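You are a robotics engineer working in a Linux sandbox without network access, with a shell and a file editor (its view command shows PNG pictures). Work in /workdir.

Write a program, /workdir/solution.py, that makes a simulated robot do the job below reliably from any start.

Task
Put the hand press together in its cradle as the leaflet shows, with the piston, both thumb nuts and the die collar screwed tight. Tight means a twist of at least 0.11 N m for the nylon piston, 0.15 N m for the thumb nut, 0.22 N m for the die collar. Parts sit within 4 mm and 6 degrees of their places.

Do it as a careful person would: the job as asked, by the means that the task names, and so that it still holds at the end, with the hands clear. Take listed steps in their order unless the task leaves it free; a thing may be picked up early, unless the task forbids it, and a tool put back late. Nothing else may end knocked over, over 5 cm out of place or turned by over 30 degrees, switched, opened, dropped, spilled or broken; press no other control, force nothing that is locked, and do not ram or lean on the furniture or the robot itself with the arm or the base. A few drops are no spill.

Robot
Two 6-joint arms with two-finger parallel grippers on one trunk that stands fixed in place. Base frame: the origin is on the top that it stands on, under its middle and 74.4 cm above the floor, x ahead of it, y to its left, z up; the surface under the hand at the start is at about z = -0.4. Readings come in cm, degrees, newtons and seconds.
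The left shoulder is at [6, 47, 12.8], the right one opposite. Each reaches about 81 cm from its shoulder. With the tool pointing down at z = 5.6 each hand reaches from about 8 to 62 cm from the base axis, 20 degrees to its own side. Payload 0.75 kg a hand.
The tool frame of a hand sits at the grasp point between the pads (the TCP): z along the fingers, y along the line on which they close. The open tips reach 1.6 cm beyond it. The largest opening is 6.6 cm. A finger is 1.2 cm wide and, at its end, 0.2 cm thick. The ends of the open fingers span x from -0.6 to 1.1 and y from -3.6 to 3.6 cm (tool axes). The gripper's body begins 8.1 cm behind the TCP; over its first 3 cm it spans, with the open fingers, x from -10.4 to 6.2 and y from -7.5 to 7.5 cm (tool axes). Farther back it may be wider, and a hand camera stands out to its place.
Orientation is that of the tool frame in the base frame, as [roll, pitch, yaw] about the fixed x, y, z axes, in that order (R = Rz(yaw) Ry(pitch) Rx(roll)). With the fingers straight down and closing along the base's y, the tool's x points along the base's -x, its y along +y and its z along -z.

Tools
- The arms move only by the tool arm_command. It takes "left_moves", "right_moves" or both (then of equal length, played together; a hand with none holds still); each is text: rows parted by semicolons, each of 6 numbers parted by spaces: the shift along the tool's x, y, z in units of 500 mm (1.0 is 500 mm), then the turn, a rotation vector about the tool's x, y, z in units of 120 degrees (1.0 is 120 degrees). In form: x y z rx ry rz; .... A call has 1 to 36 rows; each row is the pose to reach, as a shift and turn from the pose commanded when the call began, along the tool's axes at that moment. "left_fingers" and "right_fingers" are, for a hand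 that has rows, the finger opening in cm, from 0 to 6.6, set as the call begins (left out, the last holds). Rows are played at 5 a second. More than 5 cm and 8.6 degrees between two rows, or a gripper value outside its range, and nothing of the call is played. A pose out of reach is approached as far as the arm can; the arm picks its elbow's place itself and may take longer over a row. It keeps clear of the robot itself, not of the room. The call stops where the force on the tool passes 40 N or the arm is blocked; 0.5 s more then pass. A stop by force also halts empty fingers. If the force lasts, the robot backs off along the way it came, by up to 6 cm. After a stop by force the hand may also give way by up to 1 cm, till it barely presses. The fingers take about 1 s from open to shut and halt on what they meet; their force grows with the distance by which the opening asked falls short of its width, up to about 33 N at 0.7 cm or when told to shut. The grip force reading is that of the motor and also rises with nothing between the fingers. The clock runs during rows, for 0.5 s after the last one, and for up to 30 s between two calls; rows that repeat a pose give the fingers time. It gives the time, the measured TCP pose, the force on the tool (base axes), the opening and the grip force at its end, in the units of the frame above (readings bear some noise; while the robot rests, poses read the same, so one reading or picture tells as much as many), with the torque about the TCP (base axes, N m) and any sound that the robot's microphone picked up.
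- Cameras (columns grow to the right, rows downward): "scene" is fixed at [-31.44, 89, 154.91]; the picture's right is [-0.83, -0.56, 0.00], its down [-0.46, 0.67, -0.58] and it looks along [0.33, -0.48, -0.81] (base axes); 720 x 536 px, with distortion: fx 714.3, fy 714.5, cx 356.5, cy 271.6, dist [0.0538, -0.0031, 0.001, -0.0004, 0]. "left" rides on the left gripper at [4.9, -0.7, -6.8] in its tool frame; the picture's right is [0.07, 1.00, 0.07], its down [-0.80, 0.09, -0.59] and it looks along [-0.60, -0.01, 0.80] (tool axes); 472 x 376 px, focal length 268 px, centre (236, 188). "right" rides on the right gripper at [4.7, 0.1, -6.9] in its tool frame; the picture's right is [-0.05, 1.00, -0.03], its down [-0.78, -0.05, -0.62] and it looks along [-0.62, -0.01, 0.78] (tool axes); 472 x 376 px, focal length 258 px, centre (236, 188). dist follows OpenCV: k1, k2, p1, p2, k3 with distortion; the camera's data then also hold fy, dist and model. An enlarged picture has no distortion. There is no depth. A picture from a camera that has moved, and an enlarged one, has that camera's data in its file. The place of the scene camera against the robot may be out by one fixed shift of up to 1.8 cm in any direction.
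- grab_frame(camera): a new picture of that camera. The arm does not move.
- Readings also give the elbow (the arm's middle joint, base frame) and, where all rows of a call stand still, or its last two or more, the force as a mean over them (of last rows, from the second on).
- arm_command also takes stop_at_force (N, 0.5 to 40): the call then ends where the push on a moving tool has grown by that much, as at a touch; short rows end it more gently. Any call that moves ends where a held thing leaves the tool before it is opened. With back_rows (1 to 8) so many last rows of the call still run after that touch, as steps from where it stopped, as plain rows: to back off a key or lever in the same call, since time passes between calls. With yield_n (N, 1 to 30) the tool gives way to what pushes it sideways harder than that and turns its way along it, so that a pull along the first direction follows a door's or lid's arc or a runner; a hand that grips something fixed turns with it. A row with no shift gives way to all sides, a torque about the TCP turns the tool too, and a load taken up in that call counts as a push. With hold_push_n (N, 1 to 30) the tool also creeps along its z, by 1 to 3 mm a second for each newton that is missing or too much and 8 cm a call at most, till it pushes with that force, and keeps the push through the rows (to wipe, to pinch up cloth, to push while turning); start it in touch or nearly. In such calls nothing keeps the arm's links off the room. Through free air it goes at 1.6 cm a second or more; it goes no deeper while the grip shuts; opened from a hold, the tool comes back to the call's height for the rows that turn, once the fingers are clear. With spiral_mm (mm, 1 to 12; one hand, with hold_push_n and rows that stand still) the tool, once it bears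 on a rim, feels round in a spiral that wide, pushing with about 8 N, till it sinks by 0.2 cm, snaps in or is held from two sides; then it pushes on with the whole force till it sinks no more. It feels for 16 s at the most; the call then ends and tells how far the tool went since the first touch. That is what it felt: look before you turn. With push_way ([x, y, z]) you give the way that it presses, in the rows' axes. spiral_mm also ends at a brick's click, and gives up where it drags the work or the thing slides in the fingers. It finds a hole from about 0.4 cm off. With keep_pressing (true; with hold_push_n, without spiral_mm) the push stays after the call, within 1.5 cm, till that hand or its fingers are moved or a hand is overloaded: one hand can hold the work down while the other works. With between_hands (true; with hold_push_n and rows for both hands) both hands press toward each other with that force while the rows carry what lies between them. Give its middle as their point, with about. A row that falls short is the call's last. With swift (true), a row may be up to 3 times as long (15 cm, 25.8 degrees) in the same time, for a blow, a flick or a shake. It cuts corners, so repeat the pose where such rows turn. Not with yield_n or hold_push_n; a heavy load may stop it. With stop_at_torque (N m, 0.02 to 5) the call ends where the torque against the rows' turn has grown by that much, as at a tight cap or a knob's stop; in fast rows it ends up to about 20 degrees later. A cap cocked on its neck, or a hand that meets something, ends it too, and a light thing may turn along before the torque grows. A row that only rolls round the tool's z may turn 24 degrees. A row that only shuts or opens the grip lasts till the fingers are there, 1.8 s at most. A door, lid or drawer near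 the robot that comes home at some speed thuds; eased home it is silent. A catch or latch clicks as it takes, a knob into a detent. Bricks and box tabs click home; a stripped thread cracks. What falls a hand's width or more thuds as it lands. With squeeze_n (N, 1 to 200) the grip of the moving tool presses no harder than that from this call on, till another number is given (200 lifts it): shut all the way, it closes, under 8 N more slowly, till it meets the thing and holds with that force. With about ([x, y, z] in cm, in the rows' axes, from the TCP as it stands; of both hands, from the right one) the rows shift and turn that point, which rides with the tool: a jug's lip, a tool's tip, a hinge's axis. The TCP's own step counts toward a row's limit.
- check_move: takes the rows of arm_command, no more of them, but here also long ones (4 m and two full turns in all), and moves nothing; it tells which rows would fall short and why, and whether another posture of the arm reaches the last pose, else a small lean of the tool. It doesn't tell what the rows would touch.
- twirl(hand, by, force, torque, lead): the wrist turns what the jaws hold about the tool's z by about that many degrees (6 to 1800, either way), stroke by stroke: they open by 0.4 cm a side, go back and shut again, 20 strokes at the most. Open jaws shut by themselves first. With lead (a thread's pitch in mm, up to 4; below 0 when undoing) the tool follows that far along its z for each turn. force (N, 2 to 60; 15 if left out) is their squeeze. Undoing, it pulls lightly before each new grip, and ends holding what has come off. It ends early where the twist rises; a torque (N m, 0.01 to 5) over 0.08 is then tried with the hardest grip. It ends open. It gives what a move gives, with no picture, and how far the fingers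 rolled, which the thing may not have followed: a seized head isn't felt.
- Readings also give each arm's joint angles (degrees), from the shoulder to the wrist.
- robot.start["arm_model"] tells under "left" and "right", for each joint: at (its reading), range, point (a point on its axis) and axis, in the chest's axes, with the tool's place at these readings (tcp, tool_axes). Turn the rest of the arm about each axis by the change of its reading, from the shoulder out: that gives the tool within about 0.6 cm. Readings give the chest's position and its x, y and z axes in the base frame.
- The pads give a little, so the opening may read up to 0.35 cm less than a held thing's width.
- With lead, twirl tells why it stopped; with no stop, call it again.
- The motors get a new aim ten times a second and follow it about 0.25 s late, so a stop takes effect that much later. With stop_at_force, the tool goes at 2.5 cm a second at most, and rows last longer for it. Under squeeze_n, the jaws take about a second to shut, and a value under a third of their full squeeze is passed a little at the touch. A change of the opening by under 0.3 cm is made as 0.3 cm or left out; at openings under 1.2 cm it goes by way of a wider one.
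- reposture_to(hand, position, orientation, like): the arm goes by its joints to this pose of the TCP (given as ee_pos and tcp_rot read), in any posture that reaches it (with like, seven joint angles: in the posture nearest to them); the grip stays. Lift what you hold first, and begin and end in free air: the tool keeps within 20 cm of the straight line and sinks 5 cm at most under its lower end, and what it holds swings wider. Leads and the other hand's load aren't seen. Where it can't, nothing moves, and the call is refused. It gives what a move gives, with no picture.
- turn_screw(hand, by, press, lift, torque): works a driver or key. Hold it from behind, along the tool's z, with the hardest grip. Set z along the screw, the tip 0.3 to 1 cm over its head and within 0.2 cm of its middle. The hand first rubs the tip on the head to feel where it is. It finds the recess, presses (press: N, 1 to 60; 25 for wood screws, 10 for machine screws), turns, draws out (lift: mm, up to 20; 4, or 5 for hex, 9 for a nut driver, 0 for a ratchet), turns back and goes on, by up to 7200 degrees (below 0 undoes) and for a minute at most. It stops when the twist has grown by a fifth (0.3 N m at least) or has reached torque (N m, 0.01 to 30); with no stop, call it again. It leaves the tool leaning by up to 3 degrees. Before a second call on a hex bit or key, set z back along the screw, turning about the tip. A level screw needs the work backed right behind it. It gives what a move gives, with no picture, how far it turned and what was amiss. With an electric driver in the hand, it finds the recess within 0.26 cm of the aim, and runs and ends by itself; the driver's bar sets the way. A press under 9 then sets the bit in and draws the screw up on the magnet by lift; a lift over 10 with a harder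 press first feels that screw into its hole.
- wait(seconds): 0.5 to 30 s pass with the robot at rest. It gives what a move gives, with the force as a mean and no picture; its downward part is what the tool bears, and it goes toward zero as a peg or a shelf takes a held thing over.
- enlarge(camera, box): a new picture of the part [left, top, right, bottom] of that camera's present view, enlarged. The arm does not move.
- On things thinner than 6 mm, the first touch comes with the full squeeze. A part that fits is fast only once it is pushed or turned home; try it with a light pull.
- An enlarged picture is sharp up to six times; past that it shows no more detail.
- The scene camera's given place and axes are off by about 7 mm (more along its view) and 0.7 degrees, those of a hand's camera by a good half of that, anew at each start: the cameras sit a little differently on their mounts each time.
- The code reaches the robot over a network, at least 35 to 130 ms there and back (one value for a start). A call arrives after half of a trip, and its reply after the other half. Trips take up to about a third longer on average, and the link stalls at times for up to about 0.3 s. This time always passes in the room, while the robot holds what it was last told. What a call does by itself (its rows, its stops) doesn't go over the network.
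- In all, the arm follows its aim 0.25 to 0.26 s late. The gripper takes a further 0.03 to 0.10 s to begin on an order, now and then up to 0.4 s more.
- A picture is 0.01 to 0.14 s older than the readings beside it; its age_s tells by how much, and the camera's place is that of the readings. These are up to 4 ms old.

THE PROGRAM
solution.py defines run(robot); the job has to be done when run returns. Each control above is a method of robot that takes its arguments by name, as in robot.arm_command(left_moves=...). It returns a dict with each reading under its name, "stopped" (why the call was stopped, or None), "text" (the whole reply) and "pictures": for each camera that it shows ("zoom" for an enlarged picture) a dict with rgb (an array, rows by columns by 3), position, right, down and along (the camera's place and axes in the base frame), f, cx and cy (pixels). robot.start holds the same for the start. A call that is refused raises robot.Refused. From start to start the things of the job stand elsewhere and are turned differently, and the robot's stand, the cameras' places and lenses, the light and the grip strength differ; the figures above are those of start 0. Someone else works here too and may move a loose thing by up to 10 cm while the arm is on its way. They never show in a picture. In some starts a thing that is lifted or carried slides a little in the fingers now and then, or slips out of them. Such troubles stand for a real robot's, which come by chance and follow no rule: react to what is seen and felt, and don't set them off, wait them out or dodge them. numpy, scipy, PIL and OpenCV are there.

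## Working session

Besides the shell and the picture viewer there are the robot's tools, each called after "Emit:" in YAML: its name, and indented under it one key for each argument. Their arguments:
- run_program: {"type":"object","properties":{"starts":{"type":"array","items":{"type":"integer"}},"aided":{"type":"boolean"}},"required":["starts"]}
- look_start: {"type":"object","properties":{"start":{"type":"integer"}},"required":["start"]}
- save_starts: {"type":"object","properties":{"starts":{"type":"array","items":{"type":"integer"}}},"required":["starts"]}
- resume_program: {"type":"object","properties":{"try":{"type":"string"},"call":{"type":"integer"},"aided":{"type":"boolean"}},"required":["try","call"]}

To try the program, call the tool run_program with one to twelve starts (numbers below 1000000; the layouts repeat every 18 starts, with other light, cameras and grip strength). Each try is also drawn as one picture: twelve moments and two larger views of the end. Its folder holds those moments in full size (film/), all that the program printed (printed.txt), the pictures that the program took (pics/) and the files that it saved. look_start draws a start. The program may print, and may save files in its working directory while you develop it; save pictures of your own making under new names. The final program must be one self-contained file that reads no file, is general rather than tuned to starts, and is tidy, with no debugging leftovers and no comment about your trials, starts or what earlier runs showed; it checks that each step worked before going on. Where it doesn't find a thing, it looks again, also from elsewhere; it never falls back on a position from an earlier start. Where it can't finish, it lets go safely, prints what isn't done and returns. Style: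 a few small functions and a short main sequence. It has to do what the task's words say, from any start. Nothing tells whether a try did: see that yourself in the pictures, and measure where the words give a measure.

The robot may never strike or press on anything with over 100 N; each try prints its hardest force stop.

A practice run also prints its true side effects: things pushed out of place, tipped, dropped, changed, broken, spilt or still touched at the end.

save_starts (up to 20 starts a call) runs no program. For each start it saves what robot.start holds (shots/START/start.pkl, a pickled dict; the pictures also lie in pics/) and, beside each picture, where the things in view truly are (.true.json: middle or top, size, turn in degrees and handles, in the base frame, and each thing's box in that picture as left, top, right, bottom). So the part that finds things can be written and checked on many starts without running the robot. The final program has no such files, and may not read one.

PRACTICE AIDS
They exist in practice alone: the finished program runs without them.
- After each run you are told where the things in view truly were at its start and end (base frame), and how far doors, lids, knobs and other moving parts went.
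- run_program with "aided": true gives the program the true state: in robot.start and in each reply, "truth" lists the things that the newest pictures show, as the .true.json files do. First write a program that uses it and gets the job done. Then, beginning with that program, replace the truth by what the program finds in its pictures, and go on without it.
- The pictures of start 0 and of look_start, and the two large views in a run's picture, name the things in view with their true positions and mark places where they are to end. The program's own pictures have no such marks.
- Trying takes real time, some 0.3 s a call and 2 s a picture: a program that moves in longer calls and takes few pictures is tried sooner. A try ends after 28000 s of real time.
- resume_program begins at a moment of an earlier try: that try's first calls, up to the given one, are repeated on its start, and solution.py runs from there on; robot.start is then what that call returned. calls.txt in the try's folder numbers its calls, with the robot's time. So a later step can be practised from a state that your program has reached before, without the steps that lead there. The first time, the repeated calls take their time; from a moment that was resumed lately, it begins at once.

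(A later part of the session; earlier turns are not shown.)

```bash
cd /workdir && cat src/40_* src/50_* src/55_*
```

```text
# ---------------------------------------------------------------- calibration

def log_image(rgb, blur):
    return cv2.GaussianBlur(np.log(rgb.astype(np.float32) + 12), (0, 0), blur)


def bench_marks(view, cell=0.06, size=800):
    """Specks on the bench: their rough places, their rays in the camera, their descriptors."""
    middle = view.eye[:2] + 8 * unit(view.camera[:2, 2])
    corner = np.r_[middle - cell * size / 2, 0]
    flat, valid = view.flattened(log_image(view.rgb, 0.8).mean(2), corner, cell, (size, size))
    detail = np.clip(128 + 600 * (flat - cv2.GaussianBlur(flat, (0, 0), 12)), 0, 255).astype(np.uint8)
    mask = cv2.erode(valid.astype(np.uint8), np.ones((15, 15)))
    keys, descriptors = cv2.SIFT_create(contrastThreshold=0.02).detectAndCompute(detail, mask)
    best = np.argsort([-key.response for key in keys])[:1200]
    places = corner + cell * np.array([(*keys[k].pt, 0) for k in best]).reshape(-1, 3)
    return places, unit(apply(inv(view.camera), places)), descriptors[best] if len(best) else None


def shared_marks(views):
    """Rows of (view, other view, ray, other ray) for specks that two pictures share."""
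    marks, rows = [bench_marks(view) for view in views], []
    for i, j in itertools.combinations(range(len(views)), 2):
        (place_i, ray_i, look_i), (place_j, ray_j, look_j) = marks[i], marks[j]
        if norm(views[i].eye - views[j].eye) > 36 or min(len(place_i), len(place_j)) < 20:
            continue
        found = [(a.queryIdx, a.trainIdx) for a, b in cv2.BFMatcher().knnMatch(look_i, look_j, k=2)
                 if a.distance < 0.75 * b.distance and norm(place_i[a.queryIdx] - place_j[a.trainIdx]) < 10]
        if len(found) < 12:
            continue
        a, b = np.transpose(found)
        good = cv2.findHomography(place_i[a, :2], place_j[b, :2], cv2.RANSAC, 0.15)[1].ravel() > 0
        if good.sum() >= 12:
            rows += [np.r_[i, j, ray_i[u], ray_j[v]] for u, v in zip(a[good][:60], b[good][:60])]
    return np.array(rows)


def finger_outline(views):
    """The signed distance in pixels from the outline of the open fingers, which all these pictures share."""
    grey = np.percentile([cv2.cvtColor(view.rgb, cv2.COLOR_RGB2GRAY) for view in views], 65, axis=0)
    grey = cv2.GaussianBlur(grey.astype(np.float32), (0, 0), 1)
    near = np.ones((25, 25))
    dark, light = cv2.erode(grey, near), cv2.dilate(grey, near)
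    finger = np.where(light - dark > 25, grey < (dark + light) / 2, grey < 70).astype(np.uint8)
    outside, inside = (cv2.distanceTransform(m, cv2.DIST_L2, cv2.DIST_MASK_PRECISE) for m in (1 - finger, finger))
    return cv2.GaussianBlur(np.where(finger, 0.5 - inside, outside - 0.5), (0, 0), 1)


def finger_misses(view, outline):
    points = np.vstack([apply(T, FINGER_OUTLINE) for T in finger_poses(view.tool, view.opening)])
    return map_coordinates(outline, view.project(points).T[::-1], order=1, mode="nearest")


def tamed(misses, tolerance):
    return np.sign(misses) * tolerance * np.sqrt(np.log1p((misses / tolerance) ** 2))


def calibrate(arms, views):
    """Sets the arms' errors so that the pictures agree on the bench top, and returns its height."""
    rows = shared_marks(views)
    if len(rows) < 500:
        raise Trouble("the bench shows too few marks to calibrate the arms")
    i, j = rows[:, :2].T.astype(int)
    own = [[view for view in views if view.arm is arm] for arm in arms]
    outlines = [finger_outline(v) for v in own]
    usual = np.r_[np.tile([1, 1, 1, 3, 3, 3, 0.5, 0.5, 0.5, 0.4, 0.4, 0.3], len(arms)), 1]

    def misses(x, tolerance):
        for arm, errors in zip(arms, x[:-1].reshape(-1, 12)):
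            arm.errors = errors
        for view in views:
            view.locate()
        cameras = np.array([view.camera for view in views])
        spots, ranges = [], 0
        for k, rays in ((i, rows[:, 2:5]), (j, rows[:, 5:8])):
            rays = np.einsum("nab,nb->na", cameras[k, :3, :3], rays)
            reach = (x[-1] - cameras[k, 2, 3]) / rays[:, 2]
            spots.append(cameras[k, :2, 3] + reach[:, None] * rays[:, :2])
            ranges = ranges - reach / rays[:, 2]
        across = unit(np.cross(cameras[j, :3, 3] - cameras[i, :3, 3], rays)[:, :2])
        gap = (spots[1] - spots[0]) * 1000 / ranges[:, None]
        off = np.r_[(gap * across).sum(1), (gap * across[:, ::-1] * (1, -1)).sum(1)]
        fingers = np.concatenate([finger_misses(v[0], outline) for v, outline in zip(own, outlines)])
        return np.r_[tamed(off, tolerance), 3 * tamed(fingers, 2 * tolerance), 3 * x / usual]

    x = np.zeros(len(usual))
    for tolerance in (20, 3, 0.8):
        x = least_squares(misses, x, args=(tolerance,), max_nfev=15).x
    if np.median(abs(misses(x, 0.8))) > 1:
        raise Trouble("the arms' calibration does not settle")
    return x[-1]


# ---------------------------------------------------------------- fitting shapes to pictures

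STEPS = np.arange(-12, 13)


class Thing:
    """A shape at a pose. `match` tells how well its edges showed in the last fit, from 0 to 1."""

    def __init__(self, name, T, size, match=0.0):
        self.name, self.shape, self.pose, self.size, self.match = name, SHAPES[name], T, size, match
        self.radius, self.misses = norm(self.shape.half) * size, 0

    def at(self, T):
        return Thing(self.name, T, self.size, self.match)

    def outer(self, points):
        return apply(self.pose, np.asarray(points) * self.size)

    def inner(self, points):
        return apply(inv(self.pose), points) / self.size

    @property
    def middle(self):
        return self.outer(self.shape.middle)

    def edges(self, view, others):
        """The edge samples that the view shows: their places, directions and lengths."""
        k = self.shape.visible(self.inner(view.eye))
        k = k[view.shows(self.outer(self.shape.points[k]))]
        for other in others:
            k = k[~other.shape.hides(other.inner(view.eye), other.inner(self.outer(self.shape.points[k])), margin=-0.03)]
        return self.outer(self.shape.points[k]), self.shape.along[k] @ self.pose[:3, :3].T, self.shape.length[k]


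def edge_peaks(view, points, along, reach):
    """Searches the picture across each edge. In search steps: the shift per cm, the peaks, their strength."""
    u = view.project(points)
    tangent = unit(view.project(points + 0.01 * along) - u)
    normal = tangent[:, ::-1] * (1, -1)
    depth = points @ view.matrix[2, :3] + view.matrix[2, 3]
    step = max(0.7, reach * view.lens[0, 0] / np.median(depth) / 10)
    low, high = np.maximum(u.min(0) - 16 * step, 0).astype(int), (u.max(0) + 16 * step).astype(int)
    image = log_image(view.rgb[low[1]:high[1], low[0]:high[0]], max(0.7, 0.6 * step))
    lines = (u - low)[:, None] + step * STEPS[:, None] * normal[:, None]
    profile = sum(cv2.remap(image, (lines + step * k * tangent[:, None]).astype(np.float32), None, cv2.INTER_LINEAR,
                            borderMode=cv2.BORDER_REPLICATE) for k in (-1.5, 0, 1.5)) / 3
    slope = norm(profile[:, 2:] - profile[:, :-2], axis=2)
    before, here, after = slope[:, :-2], slope[:, 1:-1], slope[:, 2:]
    peaks = STEPS[2:-2] + np.clip((after - before) / (4 * here - 2 * before - 2 * after + 1e-6), -0.5, 0.5)
    strength = np.where((here >= before) & (here > after), here ** 2 / (here ** 2 + 0.1 ** 2), 0)
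    shift = normal @ view.matrix[:2, :3] - (normal * u).sum(1)[:, None] * view.matrix[2, :3]
    return shift / (depth[:, None] * step), peaks, strength


def fit(thing, views, slack, reaches, others=(), frame=None):
    """The thing moved onto the pictures' edges.

    slack says how far it may plausibly shift, turn and grow, along and about the axes of frame.
    """
    frame = pose(thing.middle) if frame is None else frame
    axes, x, stiffness = frame[:3, :3], np.zeros(7), 1 / np.square(slack)
    now = thing.at(thing.pose)
    for reach in reaches:
        rows, centre = [], frame[:3, 3] + axes @ x[:3]
        for view in views:
            points, along, length = now.edges(view, others)
            if len(points) > 8:
                shift, peaks, strength = edge_peaks(view, points, along, reach)
                J = np.c_[shift @ axes, np.radians(np.cross(points - centre, shift)) @ axes,
                          (shift * (points - now.pose[:3, 3])).sum(1)]
                rows.append((J, peaks, strength, length))
        if not rows:
            return Thing(thing.name, thing.pose, thing.size)
        J, peaks, strength, length = map(np.concatenate, zip(*rows))
        change = np.zeros(7)
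        for spread in (5, 4, 3, 2.5, 2, 1.5, 1.5):
            pull = strength * np.exp(-0.5 * ((peaks - (J @ change)[:, None]) / spread) ** 2)
            total = pull.sum(1) + 1e-9
            weighted = J.T * (length * total / (total + 0.3) / spread)
            change = np.linalg.solve(weighted @ J + np.diag(stiffness),
                                     weighted @ ((pull * peaks).sum(1) / total) - stiffness * x)
        x += change
        now = Thing(thing.name, moved(now.pose, axes @ change[:3], axes @ change[3:6], centre),
                    now.size * (1 + change[6]), np.average(pull.max(1), weights=length))
    return now


# ---------------------------------------------------------------- searching the bench

class Map:
    """What several views agree on, height by height: level edges, as doubled-angle vectors, and colour."""

    def __init__(self, views, low, high, cell):
        self.views, self.low, self.cell = views, np.array(low, float), cell
        self.size = tuple(int(n) for n in np.subtract(high, low) / cell)
        self.x, self.y = np.meshgrid(*(self.low[k] + cell * np.arange(self.size[k]) for k in (0, 1)))
        self.places = np.c_[self.x.ravel(), self.y.ravel(), np.zeros(self.x.size)]
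        self.images = [log_image(view.rgb, 8 * cell).astype(np.float16) for view in views]
        self.levels = {}

    def level(self, height):
        z = 4 * self.cell * round(height / (4 * self.cell))
        if z not in self.levels:
            edges, colours, weights = 0, 0, 0.02
            for view, image in zip(self.views, self.images):
                flat, valid = view.flattened(image.astype(np.float32), np.r_[self.low, z], self.cell, self.size)
                slope = ((cv2.Sobel(flat, -1, 1, 0) + 1j * cv2.Sobel(flat, -1, 0, 1)) ** 2).sum(2)
                slant = np.hypot(self.x - view.eye[0], self.y - view.eye[1]) / (view.eye[2] - z)
                weight = (cv2.erode(valid.astype(np.uint8), np.ones((3, 3))) / (1 + slant ** 2) ** 2).astype(np.float32)
                edges = edges + weight * slope / (abs(slope) + 0.1)
                colours, weights = colours + weight[..., None] * flat, weights + weight
            self.levels[z] = edges / weights, colours / weights[..., None]
        return self.levels[z]

    def outline_fit(self, thing, cells, free):
        """How well the outline of the thing, seen from above, fits when it is shifted to these cells."""
        k = thing.shape.visible(thing.inner(thing.middle + 60 * UP))
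        k = k[thing.outer(thing.shape.points[k])[:, 2] < 8][::1 + len(k) // 120]
        points, along = thing.outer(thing.shape.points[k]), thing.shape.along[k] @ thing.pose[:3, :3].T
        vectors = (-(along[:, 0] - 1j * along[:, 1]) ** 2 * thing.shape.length[k]).astype(np.complex64)
        offsets = np.round(points[:, :2] / self.cell).astype(int) @ (1, self.size[0])
        return sum(vector * self.level(z)[0].take(cells + offset, mode="clip") * free.take(cells + offset, mode="clip")
                   for vector, offset, z in zip(vectors, offsets, points[:, 2])).real / abs(vectors).sum()

    def colour_fit(self, thing):
        """How much each cell stands out from its surroundings in the thing's colour."""
        tint = self.level(thing.middle[2])[1] @ np.float32(TINTS.get(thing.name, (0, 0, 0)))
        return (cv2.GaussianBlur(tint, (0, 0), 5) - cv2.GaussianBlur(tint, (0, 0), 16)).ravel()

    def candidates(self, guesses, known, count=3):
        """The likeliest few places for a thing, each with its likeliest guesses and a score."""
        taken = np.zeros(self.size[::-1], np.uint8)
        for outline in (other.outer(piece)[:, :2] for other in known for piece in other.shape.pieces):
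            cv2.fillConvexPoly(taken, cv2.convexHull(((outline - self.low) / self.cell).astype(np.int32)), 1)
        colour = self.colour_fit(guesses[0]) - taken.ravel()
        cells = np.flatnonzero(colour >= np.sort(colour)[-30000:][0])
        colour, places = np.minimum(colour[cells], 0.3), self.places[cells]
        free = cv2.dilate(taken, np.ones((5, 5))) == 0
        scores = np.array([self.outline_fit(guess, cells, free) for guess in guesses]) + colour
        for _ in range(count):
            best = scores.max(0).argmax()
            distance = norm(places - places[best], axis=1) / self.cell
            local = np.where(distance < 4, scores, -1)
            yield [guesses[k].at(moved(guesses[k].pose, places[local[k].argmax()]))
                   for k in np.argsort(-local.max(1))[:5]], (colour[best] + local.max()) / 2
            scores[:, distance < 10] = -1


def resting(name, size, turn, height):
    """The thing turned like this over the origin, with its lowest point at this height."""
    shape = SHAPES[name]
    place = -turn @ shape.middle * size
    place[2] = height - size * (shape.corners @ turn[2]).min()
    return Thing(name, pose(place, turn), size)


def guesses_for(name, size, floors):
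    """The ways in which a thing may be lying at these heights."""
    def spun(step, tilts=(0,), span=360):
        return [rz(a) @ ry(t) for t in tilts for a in range(0, span, step)]

    turns = {
        "cradle": spun(3, span=180), "pale bar": spun(3, span=180), "dark bar": spun(3, span=180),
        "leaflet": [rz(a) for a in range(-140, -40, 2)],
        "board": [rz(a) for a in range(-160, -20, 3)],
        "barrel": spun(6, span=180) + [turn @ rx(t) for turn in spun(10) for t in (12, 96)],
        "piston": spun(360) + spun(10, (90, 96, 104)),
    }.get(name, spun(360, (0, 180)) + spun(30, (20, 38, 90)))
    sizes = [size] if size else [0.92, 0.96, 1.0, 1.04, 1.08]
    return [resting(name, s, turn, floor) for s in sizes for turn in turns for floor in floors]


def nearest_views(views, thing, count):
    share = np.array([view.shows(thing.outer(thing.shape.points[::5])).mean() for view in views])
    distance = np.array([norm(view.eye - thing.middle) for view in views])
    return [views[k] for k in np.argsort(-share / distance)[:count] if share[k] > 0.2]


def search(name, size, floors, chart, known):
    """The best match on the map for a thing, away from the known ones."""
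    slack = ([1, 1, 0.2, 0.3, 0.3, 3] if name in LEVEL else [0.7, 0.7, 0.5, 12, 12, 10]) + [0.001 if size else 0.05]
    reaches = chart.cell * np.array([3, 2.5, 2, 1.3, 1, 0.7])
    found = []
    for guesses, score in chart.candidates(guesses_for(name, size, floors), known):
        views = nearest_views(chart.views, guesses[0], 5)
        found += [(fit(guess, views, slack, reaches), score) for guess in guesses[:1 if name in LEVEL else 5]]
    return max(found, key=lambda f: f[0].match + f[1] + 0.04 * f[0].pose[2, 2])[0]
```

```bash
cd /workdir && cat src/60_* src/65_* src/70_*
```

```text
# ---------------------------------------------------------------- moving about

class Bench:
    """The two arms, the height of the bench top and what stands on it."""

    def __init__(self, robot):
        self.arms = [Arm(robot, "right"), Arm(robot, "left")]
        self.active = None
        self.table = 0.0
        self.fixtures, self.parts, self.press = [], [], []

    def nearest_arms(self, thing):
        return sorted(self.arms, key=lambda arm: norm(thing.middle - arm.pivots[0]))

    def distances(self, points, ignored=None):
        """How far each point is from the nearest thing, up to 6 cm. Tall things get a wider berth."""
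        least = np.full(len(points), 6.0)
        for thing in self.fixtures + self.parts:
            inner = thing.inner(points)
            near = (abs(inner - thing.shape.middle) < thing.shape.half + 6).all(1)
            if thing is not ignored and near.any():
                berth = 1.5 if thing.shape.half[2] > 10 else 0
                least[near] = np.minimum(least[near], thing.shape.distance(inner[near]) * thing.size - berth)
        return least

    def room(self, arm, *poses):
        """The least clearance of the hand and its load at these tool poses."""
        body = hand_points(WIDE)
        if arm.load:
            body = np.vstack([hand_points(arm.opening), apply(arm.held, arm.load.shape.points[::4] * arm.load.size)])
        points = np.vstack([apply(T, body) for T in poses])
        return min(self.distances(points, arm.load).min(), points[:, 2].min() - self.table)


def hand_points(opening):
    return np.vstack([PALM] + [apply(T, FINGER.points[::2]) for T in finger_poses(np.eye(4), opening)])


def withdraw(bench, arm):
    """Straight up, till the hand and its load are clear."""
    for _ in range(3):
        poses = [raised(arm.tool, height) for height in range(13)]
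        if bench.room(arm, poses[0]) > 1.5:
            return
        room = [min(bench.room(arm, T), 2) if arm.solve(T, spare=3) is not None else -9 for T in poses]
        arm.move(poses[np.argmax(np.round(room, 1))], pace=0.8)


def lifted(arm, T, height, aside):
    """The pose at this height or above, drawn toward the middle of the arm's range till it is in reach."""
    inward = unit(np.r_[(28, 25 * arm.sign) - T[:2, 3], 0])
    poses = (moved(T, UP * max(0, height - T[2, 3]) + pull * inward) for pull in range(aside, 25, 2))
    return next((U for U in poses if arm.solve(U, spare=4) is not None), None)


def crossing(bench, arm, target):
    """The two ends of the lowest clear way from above the tool to above the target."""
    need, ways = min(2.5, bench.room(arm, arm.tool, target) - 0.3), []
    for aside, height in itertools.product((0, 6, 12), (0, 9, 13, 17, 21, 25, 30)):
        A, B = (lifted(arm, T, height, aside) for T in (arm.tool, target))
        if A is not None and B is not None:
            across = arm.route(*(arm.solve(T, spare=0) + arm.errors[:6] for T in (A, B)))
            ways.append((bench.room(arm, *line(arm.tool, A, 2), *across, *line(B, target, 2)), A, B))
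            if ways[-1][0] >= need:
                return A, B
    room, A, B = max(ways, key=lambda way: way[0], default=(-9, None, None))
    if room < need - 1:
        raise Trouble(f"the {arm.side} arm has no clear way")
    return A, B


def park(bench, arm):
    go(bench, arm, pose((24, 44 * arm.sign, 26), DOWN))
    bench.active = None


def go(bench, arm, target):
    """Through free air to a tool pose, once the other arm is out of the way. An empty hand opens wide."""
    if bench.active not in (None, arm):
        park(bench, bench.active)
    bench.active = arm
    withdraw(bench, arm)
    A, B = crossing(bench, arm, target)
    if gap(arm.tool, A) > 0.5:
        arm.move(A)
    joints = arm.solve(B, spare=0)
    if abs(joints - arm.joints)[:5].max() < 3 and arm.opening > WIDE - 0.3:
        arm.roll(-arm.sign * joints[5] - arm.wrist)
    else:
        arm.travel(joints, None if arm.load else WIDE)
    if gap(arm.tool, target) > 1:
        arm.move(target)


# ---------------------------------------------------------------- looking

# Tool poses over an arm's own side of the bench: x, y and z, then yaw, roll and pitch.
LOOKOUTS = [(24, 45, 25, 30, 0, 12), (33, 45, 19, 60, 12, 0), (42, 46, 24, -20, -12, 5), (40, 42, 20, 45, 0, -12),
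            (27, 40, 18, -60, 0, -12), (22, 36, 27, 0, 15, 15), (38, 32, 18, -10, -15, -10), (30, 28, 26, -75, 0, 10),
            (19, 24, 20, 10, -15, 0), (33, 16, 24, 50, 12, 8), (27, 10, 18, -80, 15, -10), (18, 8, 24, -10, 0, 12),
            (26, 0, 19, 30, -12, 0), (33, 6, 20, -35, 10, -15), (30, 20, 22, 100, 0, 0)]
WHOLE_BENCH = (0, -72), (74, 72)
SMALL_PARTS = ("barrel", "piston", "collar", "nut", "nut", "die")
SEEN = 0.33


def scan(bench, near=None):
    """Wide views of the whole bench, or the few that best show one place."""
    stands = [(arm, pose((x, arm.sign * y, z), rz(arm.sign * yaw) @ rx(arm.sign * roll) @ ry(pitch) @ DOWN))
              for arm in bench.arms for x, y, z, yaw, roll, pitch in LOOKOUTS]
    stands = [(arm, T) for arm, T in stands if arm.solve(T, spare=3) is not None and bench.room(arm, T) > 2]
    if near is not None:
        order = np.argsort([norm(apply(T, (-8, 0, T[2, 3])) - near) for _, T in stands])
        stands = [stands[k] for k in sorted(order[:7])]
    views = []
    for arm, T in stands:
        go(bench, arm, T)
        views.append(arm.wide_view())
    return views


def survey(bench):
    """Calibrates the arms and finds everything on the bench."""
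    for arm in bench.arms[::-1]:
        park(bench, arm)
    views = scan(bench)
    table = bench.table = calibrate(bench.arms, views)
    chart = Map(views, *WHOLE_BENCH, 0.45)
    parts = [search("cradle", None, [table], chart, [])]
    size = parts[0].size
    for name in ("dark bar", "pale bar"):
        parts.append(search(name, size, [table, table + 2], chart, parts))
    dark, pale = parts[1].pose, parts[2].pose
    along = dark[:3, 0] + pale[:3, 0] * np.sign(dark[:3, 0] @ pale[:3, 0])
    fixtures = [Thing("robot", pose(UP * table), 1),
                Thing("rack", pose(np.r_[(dark + pale)[:2, 3] / 2, table], rz(heading(along))), 1)]
    for name in ("leaflet", "board"):
        fixtures.append(search(name, size if name == "board" else 1, [table], chart, parts + fixtures[1:]))
    chart = Map(views, fixtures[-1].middle[:2] - 27, fixtures[-1].middle[:2] + 27, 0.15)
    for name in SMALL_PARTS:
        parts.append(search(name, size, [table, table + 0.8], chart, parts))
    bench.fixtures, bench.parts, bench.press = fixtures, parts, parts[:1]


def viewpoints(bench, arm, thing):
    """Up to three tool poses from which the hand's camera sees the thing from different sides."""
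    top = thing.outer(thing.shape.corners)[:, 2].max()
    over = np.r_[thing.middle[:2], max(top + 4, thing.middle[2] + 0.75 * thing.radius)]
    for turns in ((-120, -90, -150, -60, -35), (0, 15, -15), (120, 90, 150, 60, 35)):
        poses = (pose(over + UP * rise, rz(arm.bearing(over) + np.copysign(1, arm.wrist) * turn) @ DOWN) @ pose((back, 0, 0))
                 for back in (0, 4, 8, 12) for rise in (0, 3, 6) for turn in turns)
        yield from itertools.islice((T for T in poses if arm.solve(T) is not None and bench.room(arm, T) > 2), 1)


def inspect(bench, arm, *things):
    """Measures those of the things that show from close by, and tells whether the first one did."""
    views = []
    for T in list(viewpoints(bench, arm, things[0])):
        go(bench, arm, T)
        views.append([arm.view_of(thing) for thing in things])
    found = [measured(bench, thing, [row[k] for row in views]) for k, thing in enumerate(things)]
    for thing, seen in zip(things, found):
        if seen.match > SEEN:
            update(bench, thing, seen.pose)
    return found[0].match > SEEN


def measured(bench, thing, views):
    others = [other for other in bench.parts
              if other is not thing and norm(other.middle - thing.middle) < other.radius + thing.radius + 3]
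    lean = 1 if thing in bench.press else 6
    return fit(thing, views, [0.5, 0.5, 0.3, lean, lean, lean, 0.001], [0.8, 0.5, 0.3, 0.2, 0.15, 0.15], others)


def update(bench, thing, T):
    """Takes note of a thing's pose. What has been put together moves as one."""
    change = T @ inv(thing.pose)
    for part in bench.press if thing in bench.press else [thing]:
        part.pose = change @ part.pose


def seek(bench, thing, everywhere):
    """Searches for a thing around the place where it was last seen, or over the whole bench."""
    known = bench.fixtures[:1]
    if thing in bench.press:
        thing, floors = bench.press[0], [bench.table]
    else:
        known += [other for other in bench.parts if other is not thing and other.name in SMALL_PARTS]
        floors = bench.table + np.array([0, 0.8, 2, 2.74 * thing.size])
    views = scan(bench, None if everywhere else thing.middle)
    reach = 16 + thing.radius
    corners = WHOLE_BENCH if everywhere else (thing.middle[:2] - reach, thing.middle[:2] + reach)
    chart = Map(views, *corners, 0.15 if thing.name in SMALL_PARTS else 0.45)
    update(bench, thing, search(thing.name, thing.size, floors, chart, known).pose)


def find(bench, arm, thing, *nearby):
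    """Measures a thing. If it has gone it is searched for, and the caller has to plan anew."""
    if not inspect(bench, arm, thing, *nearby):
        thing.misses += 1
        seek(bench, thing, everywhere=thing.misses % 2 == 0)
        raise Trouble(f"the {thing.name} was not where it was expected")
    thing.misses = 0


# ---------------------------------------------------------------- choosing grips and places

# The width between the fingers, the place of the grip on the part, and how far beyond the TCP it lies.
GRIPS = {"pale bar": (2.2, (8.7, 0, 0.62), 1.1), "dark bar": (2.2, (8.7, 0, 0.62), 1.1),
         "piston": (2.18, (0, 0, 5), 0.6), "barrel": (2.9, (0, 0, 4.8), 0.3), "nut": (2.14, (0, 0, 0.95), 1.1),
         "die": (2.84, (0, 0, 0.7), 1.2), "collar": (3.84, (0, 0, 0.85), 1.0)}
PAD_X = 0.33
HOVER = 2.5


def width(part):
    return GRIPS[part.name][0] * part.size


def grips(part, leans=(0,), shifts=(0,)):
    """Tool poses in the part's frame. Some of them have the fingers level, however the part lies."""
    _, place, depth = GRIPS[part.name]
    spins = (0, 180) if place[0] else heading(part.pose[2]) + np.arange(0, 360, 30)
    return [pose(turn=rz(spin)) @ pose((place + UP * shift) * part.size, ry(lean) @ rx(180)) @ pose((-PAD_X, 0, -depth))
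            for lean in leans for spin in spins for shift in shifts]


def ranked(options, cost):
    """The options that can be done, the easiest first."""
    costs = [cost(option) for option in options]
    return [options[k] for k in np.argsort(costs) if costs[k] < np.inf]


def cramp(tool, room):
    """A cost for the clearances of the hand's points; infinite where it would hit something or lie too flat."""
    room = room - (np.arange(len(room)) < len(PALM))
    if room.min() < -0.15 or tool[2, 2] > -0.35:
        return np.inf
    return (np.minimum(room - 0.8, 0) ** 2).sum() + 2 * (1 + tool[2, 2]) + (180 - tilt(tool)) / 30


def strain(bench, arm, part, tool, rise=HOVER + 2):
    """How awkward it is to come down to a tool pose with the fingers round the part."""
    joints = arm.solve(tool) if tool[2, 2] < 0 else None
    if joints is None or arm.solve(raised(tool, rise), spare=5) is None:
        return np.inf
    points = apply(tool, hand_points(width(part) + 1))
    room = np.minimum.reduce([bench.distances(points + UP * h, part) for h in (0, 2)] + [points[:, 2] - bench.table])
    return cramp(tool, room) + abs(joints[3]) / 100 + abs(joints[5]) / 300


def seat_strain(bench, arm, step, seat, grip, spare=0):
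    return strain(bench, arm, step.part, raised(seat @ grip, step.rest), step.entry - step.rest + HOVER + spare)


def can_mount(bench, arm, step, grip, spare=0):
    return any(seat_strain(bench, arm, step, seat, grip, spare) < np.inf for seat in step.seats())


def mounting_grip(bench, arm, step, T):
    """The easiest grip with which the arm takes the part from the pose T to its seat, if there is one."""
    options = ranked(grips(step.part.at(T)), lambda grip: strain(bench, arm, step.part, T @ grip))
    return next((grip for grip in options if can_mount(bench, arm, step, grip) and arm.allows(T @ grip)), None)


def resting_poses(bench, part, grip):
    """How this grip can leave the part on the bench: upright, nearly so or on its side. Pairs of cost and pose."""
    poses = [resting(part.name, part.size, rot(unit(grip[:3, 1] * (1, 1, 0)) * angle), bench.table).pose
             for angle in (0, -14, 14, -90, 90)]
    hand = hand_points(width(part))
    options = [(tilt(T) / 2 + cramp(T @ grip, apply(T @ grip, hand)[:, 2] - bench.table), T) for T in poses]
    return ranked(options, lambda option: option[0])


def staging_grips(bench, arm, part, T):
    """The grips with which the arm can take the part from the pose T and set it down again, the best first."""
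    def cost(grip):
        taking = strain(bench, arm, part, T @ grip) if abs((T @ grip)[2, 1]) < 0.3 else np.inf
        rests = resting_poses(bench, part, grip) if taking < np.inf else []
        return taking + rests[0][0] if rests else np.inf

    leans = [0] + [side * lean for lean in (20, 35, 45, 55, 65, 90, 125, 135, 145) for side in (1, -1)]
    shifts = (0, -1.2, -2.4) if part.name == "piston" else (0,)
    return ranked(grips(part.at(T), leans if part.name in SMALL_PARTS else [0], shifts), cost)


def free_place(bench, arm, taker, part, grip, suits):
    """A pose for the part on the bare bench that the arm reaches with this grip and that suits the next taker."""
    spots = np.mgrid[12:48:3, -42:43:3, 0:1].reshape(3, -1).T
    room = bench.distances(spots + UP * bench.table, part)
    for _, rest in resting_poses(bench, part, grip):
        stretch = sum(np.maximum(abs(norm(spots - a.pivots[0], axis=1) - 33) - 10, 0) ** 2
                      for a in (arm, taker if tilt(rest) < 45 else arm))
        order = np.argsort(norm(spots - part.middle, axis=1) / 20 + stretch / 40 - room)
        for spot, yaw in itertools.product(spots[order[room[order] > 3]][:40], (0, 30, -30, 60, -60, 90, -90, 130, -130)):
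            T = pose(spot, rz(arm.bearing(spot) + yaw + 90 - heading((rest @ grip)[:3, 1]))) @ rest
            if (bench.distances(apply(T, part.shape.points[::4] * part.size), part).min() > 2.5
                    and strain(bench, arm, part, T @ grip, rise=8) < np.inf and arm.allows(T @ grip) and suits(T)):
                return T
    return None
```

```bash
cd /workdir && cat src/75_* src/80_*
```

```text
# ---------------------------------------------------------------- handling

def check_load(arm):
    """Measures how the part sits in the hand, and returns by how much that has changed."""
    part = arm.load
    if arm.opening < width(part) - 0.6:
        raise Trouble(f"the {part.name} is not in the {arm.side} hand")
    view, pad = arm.view_of(part), arm.tool @ pose((PAD_X, 0, GRIPS[part.name][2]))
    seen = fit(part, [view], [0.15, 0.05, 0.1, 0.7, 4, 1, 0.001], [0.6, 0.4, 0.2, 0.15, 0.15], frame=pad)
    change = norm(seen.pose[:3, 3] - part.pose[:3, 3])
    part.pose, part.match, arm.held = seen.pose, seen.match, inv(arm.tool) @ seen.pose
    return change


def sink(arm, depth, give=0.7):
    """Slowly straight down, by this much or till the tool is held up; then takes the pressure off."""
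    start, lag = arm.tool[2, 3], 0
    while (left := depth - start + arm.tool[2, 3]) > 0.05 and lag < give and arm.push < 31:
        before, step = arm.tool, np.clip(left, 0.15, 0.6)
        arm.follow(line(before, raised(before, -step), 0.2))
        lag += step - before[2, 3] + arm.tool[2, 3]
    if lag > 0.4:
        arm.move(raised(arm.tool, lag), pace=0.8)


def home_in(arm, target, tip, tolerance=0.05):
    """Comes down to a tool pose, again and again with a corrected aim, till this point of the tool is in place."""
    start = moved(target, 2 * UP + unit(np.cross(UP, target[:3, 3] - arm.pivots[0])))
    run_up = [start] * 2 + line(start, raised(target, 1.6), 0.3) + line(raised(target, 1.6), target, 0.2)
    arm.move(raised(target, 0.6), pace=0.4)
    arm.move(target, pace=0.2)
    for attempt in range(10):
        miss, turn = apply(arm.tool, tip) - apply(target, tip), rotvec(arm.tool @ inv(target))
        if max(norm(miss[:2]), abs(miss[2]) / 5, abs(turn[2]) / 10) < tolerance * (1 + attempt / 10):
            return
        arm.follow([moved(target, miss * (0.7 if attempt else 0), turn / 2, apply(target, tip))] + run_up)


def pick(bench, arm, part, grip):
    tool = part.pose @ grip
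    go(bench, arm, raised(tool, HOVER + 2))
    arm.grip(width(part) + 1)
    arm.settle(raised(tool, HOVER), 0.2)
    seen = measured(bench, part, [arm.view_of(part)])
    if seen.match < 0.8 * SEEN or norm((seen.middle - part.middle)[:2]) > 0.4:
        raise Trouble(f"the {part.name} has moved")
    arm.move(raised(tool, 1), pace=0.4)
    arm.settle(raised(tool, 0.8), 0.12)
    sink(arm, arm.tool[2, 3] - tool[2, 3])
    if gap(arm.tool, tool) > 0.5:
        raise Trouble(f"the fingers did not get round the {part.name}")
    arm.grip(0)
    arm.load, arm.held = part, inv(arm.tool) @ part.pose
    arm.held[1, 3] -= (arm.held @ grip)[1, 3]
    withdraw(bench, arm)
    check_load(arm)


def release(bench, arm):
    part, arm.load = arm.load, None
    arm.grip(max(arm.opening, width(part)) + 0.8)
    withdraw(bench, arm)


def set_down(bench, arm, taker, suits):
    """Leaves the part in the hand on the bare bench."""
    part = arm.load
    place = free_place(bench, arm, taker, part, inv(arm.held), suits)
    if place is None:
        raise Trouble(f"there is no place for the {part.name}")
    go(bench, arm, raised(place @ inv(arm.held), HOVER + 0.5))
    check_load(arm)
    arm.move(raised(place @ inv(arm.held), 1), pace=0.4)
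    sink(arm, part.pose[2, 3] - place[2, 3] + 0.4)
    release(bench, arm)
    if tilt(place) < 45:
        upright = resting(part.name, part.size, rz(heading(part.pose[:3, 0])), bench.table).pose
        part.pose = moved(upright, part.middle * (1, 1, 0))


def lower(bench, arm, step, nudge):
    """Tries to bring the part in the hand down onto its seat, and tells whether it went on."""
    seats = ranked(step.seats(), lambda seat: seat_strain(bench, arm, step, seat, inv(arm.held)))
    if not seats:
        raise Trouble(f"the {step.part.name} sits too awkwardly in the hand")
    aim = moved(seats[0], np.r_[nudge, step.entry + 0.4])
    go(bench, arm, raised(aim @ inv(arm.held), HOVER - 0.4))
    check_load(arm)
    home_in(arm, aim @ inv(arm.held), arm.held[:3, 3])
    if check_load(arm) > 0.1:
        return False
    for height in sorted({max(step.entry - 1.5, step.rest), step.rest}, reverse=True):
        sink(arm, step.height() - height + 0.15)
        check_load(arm)
        if step.height() > height + 0.35:
            return False
    return True


def ease_on(arm):
    """Circles with a loose grip, so that a tight hole finds the rim under it."""
    arm.grip(0, squeeze=4)
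    arm.follow([moved(arm.tool, 0.4 * np.sin(np.pi * k / 32) * rz(45 * k)[:, 0]) for k in range(33)])


def square_up(arm, place):
    """Turns the part in the hand about its own axis, and levels it, to suit its place."""
    for _ in range(3):
        check_load(arm)
        T = arm.load.pose
        turn = rotvec(place @ inv(T))
        rise = np.cross(np.radians(turn), arm.tool[:3, 3] - T[:3, 3])[2]
        if abs(turn[2]) < 0.6 and abs(rise) < 0.25:
            return
        arm.settle(moved(arm.tool, UP * rise, UP * turn, T[:3, 3]), 0.06 + arm.load.radius / 200)


def mount(bench, arm, step):
    part = step.part
    for nudge in ((0, 0), (0, 0), (0.13, 0), (-0.13, 0), (0, 0.13), (0, -0.13)):
        if lower(bench, arm, step, nudge):
            place = min((raised(seat, step.rest) for seat in step.seats()), key=lambda T: gap(T, part.pose))
            if step.push_fit:
                ease_on(arm)
            if step.push_fit or part.name == "barrel":
                square_up(arm, place)
            release(bench, arm)
            part.pose = place
            return
    raise Trouble(f"the {part.name} does not go on")


def press_home(bench, arm, step):
    """Pushes the bar down with a fingertip on either side of the barrel."""
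    bar = step.part
    yaw = arm.bearing(bar.middle) + wrapped(heading(bar.pose[:3, 1]) - arm.bearing(bar.middle), 180)
    tool = pose(bar.outer((0, 0, BAR)), rz(yaw) @ DOWN) @ pose((-PAD_X, 0, -2))
    go(bench, arm, raised(tool, 2))
    home_in(arm, tool, (PAD_X, 0, 1.6), 0.08)
    sink(arm, step.height() + 0.8, give=8)


def tighten(arm, need):
    """Turns on slowly with the hardest grip, and tells whether the twist rose past what is needed."""
    arm.roll(2.9)
    idle, twists = arm.twist, []
    arm.grip(0)
    for _ in range(20):
        arm.roll(2.9)
        twists.append(arm.twist - idle)
        if twists[-1] > 1.4 * need + 0.04:
            return True
    return np.median(twists[-5:]) > 1.15 * need


def screw(bench, arm, step):
    """Runs the part down its thread stroke by stroke with a light grip, then tightens it."""
    part, (_, place, depth) = step.part, GRIPS[step.part.name]
    height, clear = step.height(), width(part) + 0.7
    centre = part.outer(place) + UP * (depth - height)
    first, last = -155, 155
    if step.offset[0]:
        # Beside the barrel, the fingers have room only while the gap between them faces it.
        first, last = wrapped(arm.bearing(centre) - heading(step.base.middle - centre), 180) + np.array([-35, 35])
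    tool = pose(centre, rz(arm.bearing(centre) - first) @ DOWN)
    go(bench, arm, raised(tool, height + HOVER + 3.5 * bool(step.offset[0])))
    arm.grip(clear)
    arm.move(raised(tool, height + 1.5), pace=0.5)
    arm.move(raised(tool, height + 0.1), pace=0.2)
    while height > -0.5:
        rise = arm.tool[2, 3] - tool[2, 3]
        rise = rise if -0.15 < rise - max(height, 0) < 0.4 else max(height, 0) + 0.1
        arm.settle(moved(tool, UP * rise, UP * (first - arm.wrist)), 0.13)
        try:
            if height <= 0 and tighten(arm, step.torque):
                return
            arm.grip(0, squeeze=6 if height > 0 else 12)
            arm.roll(last - arm.wrist, pace=15)
        finally:
            arm.grip(clear)
        height -= step.pitch * (arm.wrist - first) / 360
        arm.roll(first - arm.wrist)
    raise Trouble(f"the {part.name} does not come tight")


# ---------------------------------------------------------------- the job

class Step:
    """A part and its seat, which lies at an offset on a base.

    Coming down, the part first touches at the height `entry` above its seat and stops by itself at `rest`.
    """

    def __init__(self, part, base, offset, entry, rest=0.0, pitch=0.0, torque=0.0, push_fit=False, support=None):
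        self.part, self.base, self.offset = part, base, np.array(offset)
        self.support, self.engaged = support or base, False
        self.entry, self.rest = entry * part.size, rest * part.size
        self.pitch, self.torque, self.push_fit = pitch, torque, push_fit

    def seats(self):
        """The seated pose, in each of the turns that come to the same."""
        place = self.base.outer(self.offset + UP * self.entry / self.base.size) - UP * self.entry
        turns = range(0, 360, 30 if self.part.name in ROUND else 180)
        return [pose(place, rz(heading(self.base.pose[:3, 0]) + turn)) for turn in turns]

    def height(self):
        return self.part.pose[2, 3] - self.seats()[0][2, 3]

    def within(self, height):
        """Whether the part sits squarely over its seat, no higher than this."""
        T = inv(self.seats()[0]) @ self.part.pose
        in_line = self.part.name in ROUND or abs(wrapped(heading(T[:3, 0]), 180)) < (4 if self.push_fit and T[2, 3] < 5 else 1.3)
        level = tilt(T) < (8 if self.part.name in ROUND or height > 1 else 3)
        return in_line and level and norm(T[:2, 3]) < 0.35 and -0.35 < T[2, 3] < height

    def begun(self):
        if self.engaged and norm((self.part.pose - self.seats()[0])[:2, 3]) < 1:
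            return True
        return self.within(self.rest + 0.4 if self.pitch or self.push_fit else 0.25)


def leaflet_steps(bench):
    cradle, dark, pale, barrel, piston, collar, nut, other_nut, die = bench.parts
    return [Step(pale, cradle, (0, 0, 4.16), entry=4.92),
            Step(piston, pale, (0, 0, BAR), entry=1.26, rest=0.37, pitch=0.11, torque=0.11),
            Step(barrel, pale, (0, 0, BAR + 1.32), entry=5.3),
            Step(dark, barrel, (0, 0, 0.33), entry=5.91, rest=5.7, push_fit=True),
            Step(nut, barrel, (STUD_X, 0, BAR + 0.33), entry=1.18, rest=0.6, pitch=0.1, torque=0.15, support=dark),
            Step(other_nut, barrel, (-STUD_X, 0, BAR + 0.33), entry=1.18, rest=0.6, pitch=0.1, torque=0.15, support=dark),
            Step(die, barrel, (0, 0, 5.75), entry=0.49, rest=0.2),
            Step(collar, barrel, (0, 0, 5.25), entry=1.9, rest=0.45, pitch=0.15, torque=0.22)]


def stage(bench, arm, builder, step):
    """Sets the part where the builder can take it or, failing that, where it can be stood up."""
    part = step.part

    def suits(T):
        if tilt(T) < 45:
            return all(mounting_grip(bench, builder, step, raised(T, height)) is not None for height in (4, 0))
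        return any(tilt(resting_poses(bench, part, G)[0][1]) < 45 for G in staging_grips(bench, arm, part, T)[:1])

    find(bench, arm, part)
    allowed = (grip for grip in staging_grips(bench, arm, part, part.pose) if arm.allows(part.pose @ grip))
    for grip in itertools.islice(allowed, 6):
        if free_place(bench, arm, builder, part, grip, suits) is not None:
            pick(bench, arm, part, grip)
            set_down(bench, arm, builder, suits)
            return
    raise Trouble(f"there is no way to take hold of the {part.name}")


def fetch(bench, step):
    """Brings the part to its seat or, where no one grip does that, to a better place on the bench."""
    part, arms = step.part, bench.nearest_arms(step.part)
    builder = next((arm for spare in (3, 0) for arm in arms for grip in grips(part)
                    if can_mount(bench, arm, step, grip, spare)), None)
    if builder is None:
        raise Trouble(f"neither arm reaches the seat of the {part.name}")
    if mounting_grip(bench, builder, step, part.pose) is None:
        stage(bench, arms[0], builder, step)
        return
    find(bench, builder, step.base)
    find(bench, builder, part)
    grip = mounting_grip(bench, builder, step, part.pose)
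    if grip is not None:
        pick(bench, builder, part, grip)
        mount(bench, builder, step)


def finish(bench, step):
    """Presses or screws home a part that has been begun, and tells whether it is then seen in its seat."""
    over = pose(step.part.middle + UP * (step.part.shape.half[2] + 4), DOWN)
    arm = bench.active if bench.active and bench.active.solve(over) is not None else bench.nearest_arms(step.part)[0]
    find(bench, arm, step.part, step.support)
    if step.pitch or step.push_fit:
        if not step.begun():
            return False
        step.engaged = True
        (screw if step.pitch else press_home)(bench, arm, step)
        step.part.pose = raised(step.part.pose, -step.height())
        find(bench, arm, step.part, step.support)
    return step.within(0.25)


def empty_hands(bench):
    """Sets down whatever a hand still holds."""
    for arm in bench.arms:
        if arm.load:
            arm.grip(0)
            if arm.opening > 0.5:
                set_down(bench, arm, arm, lambda T: True)
            else:
                arm.load.pose[2, 3] = bench.table
                release(bench, arm)


def install(bench, step, troubles):
    for _ in range(12):
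        try:
            empty_hands(bench)
            if not step.begun():
                fetch(bench, step)
            if step.begun() and finish(bench, step):
                bench.press.append(step.part)
                return
        except troubles as trouble:
            print(f"{step.part.name}: {trouble}")
    raise Trouble(f"the {step.part.name} could not be fitted")


def run(robot):
    bench, troubles = Bench(robot), (Trouble, robot.Refused)
    try:
        survey(bench)
        for step in leaflet_steps(bench):
            install(bench, step, troubles)
        print("The press is put together.")
    except troubles as trouble:
        left = [part.name for part in bench.parts if part not in bench.press]
        print(f"Stopped, as {trouble}. Not fitted: {', '.join(left) or 'all parts'}.")
    for tidy_up in (empty_hands, lambda bench: bench.active and park(bench, bench.active)):
        try:
            tidy_up(bench)
        except troubles as trouble:
            print(f"While clearing the hands: {trouble}.")
```

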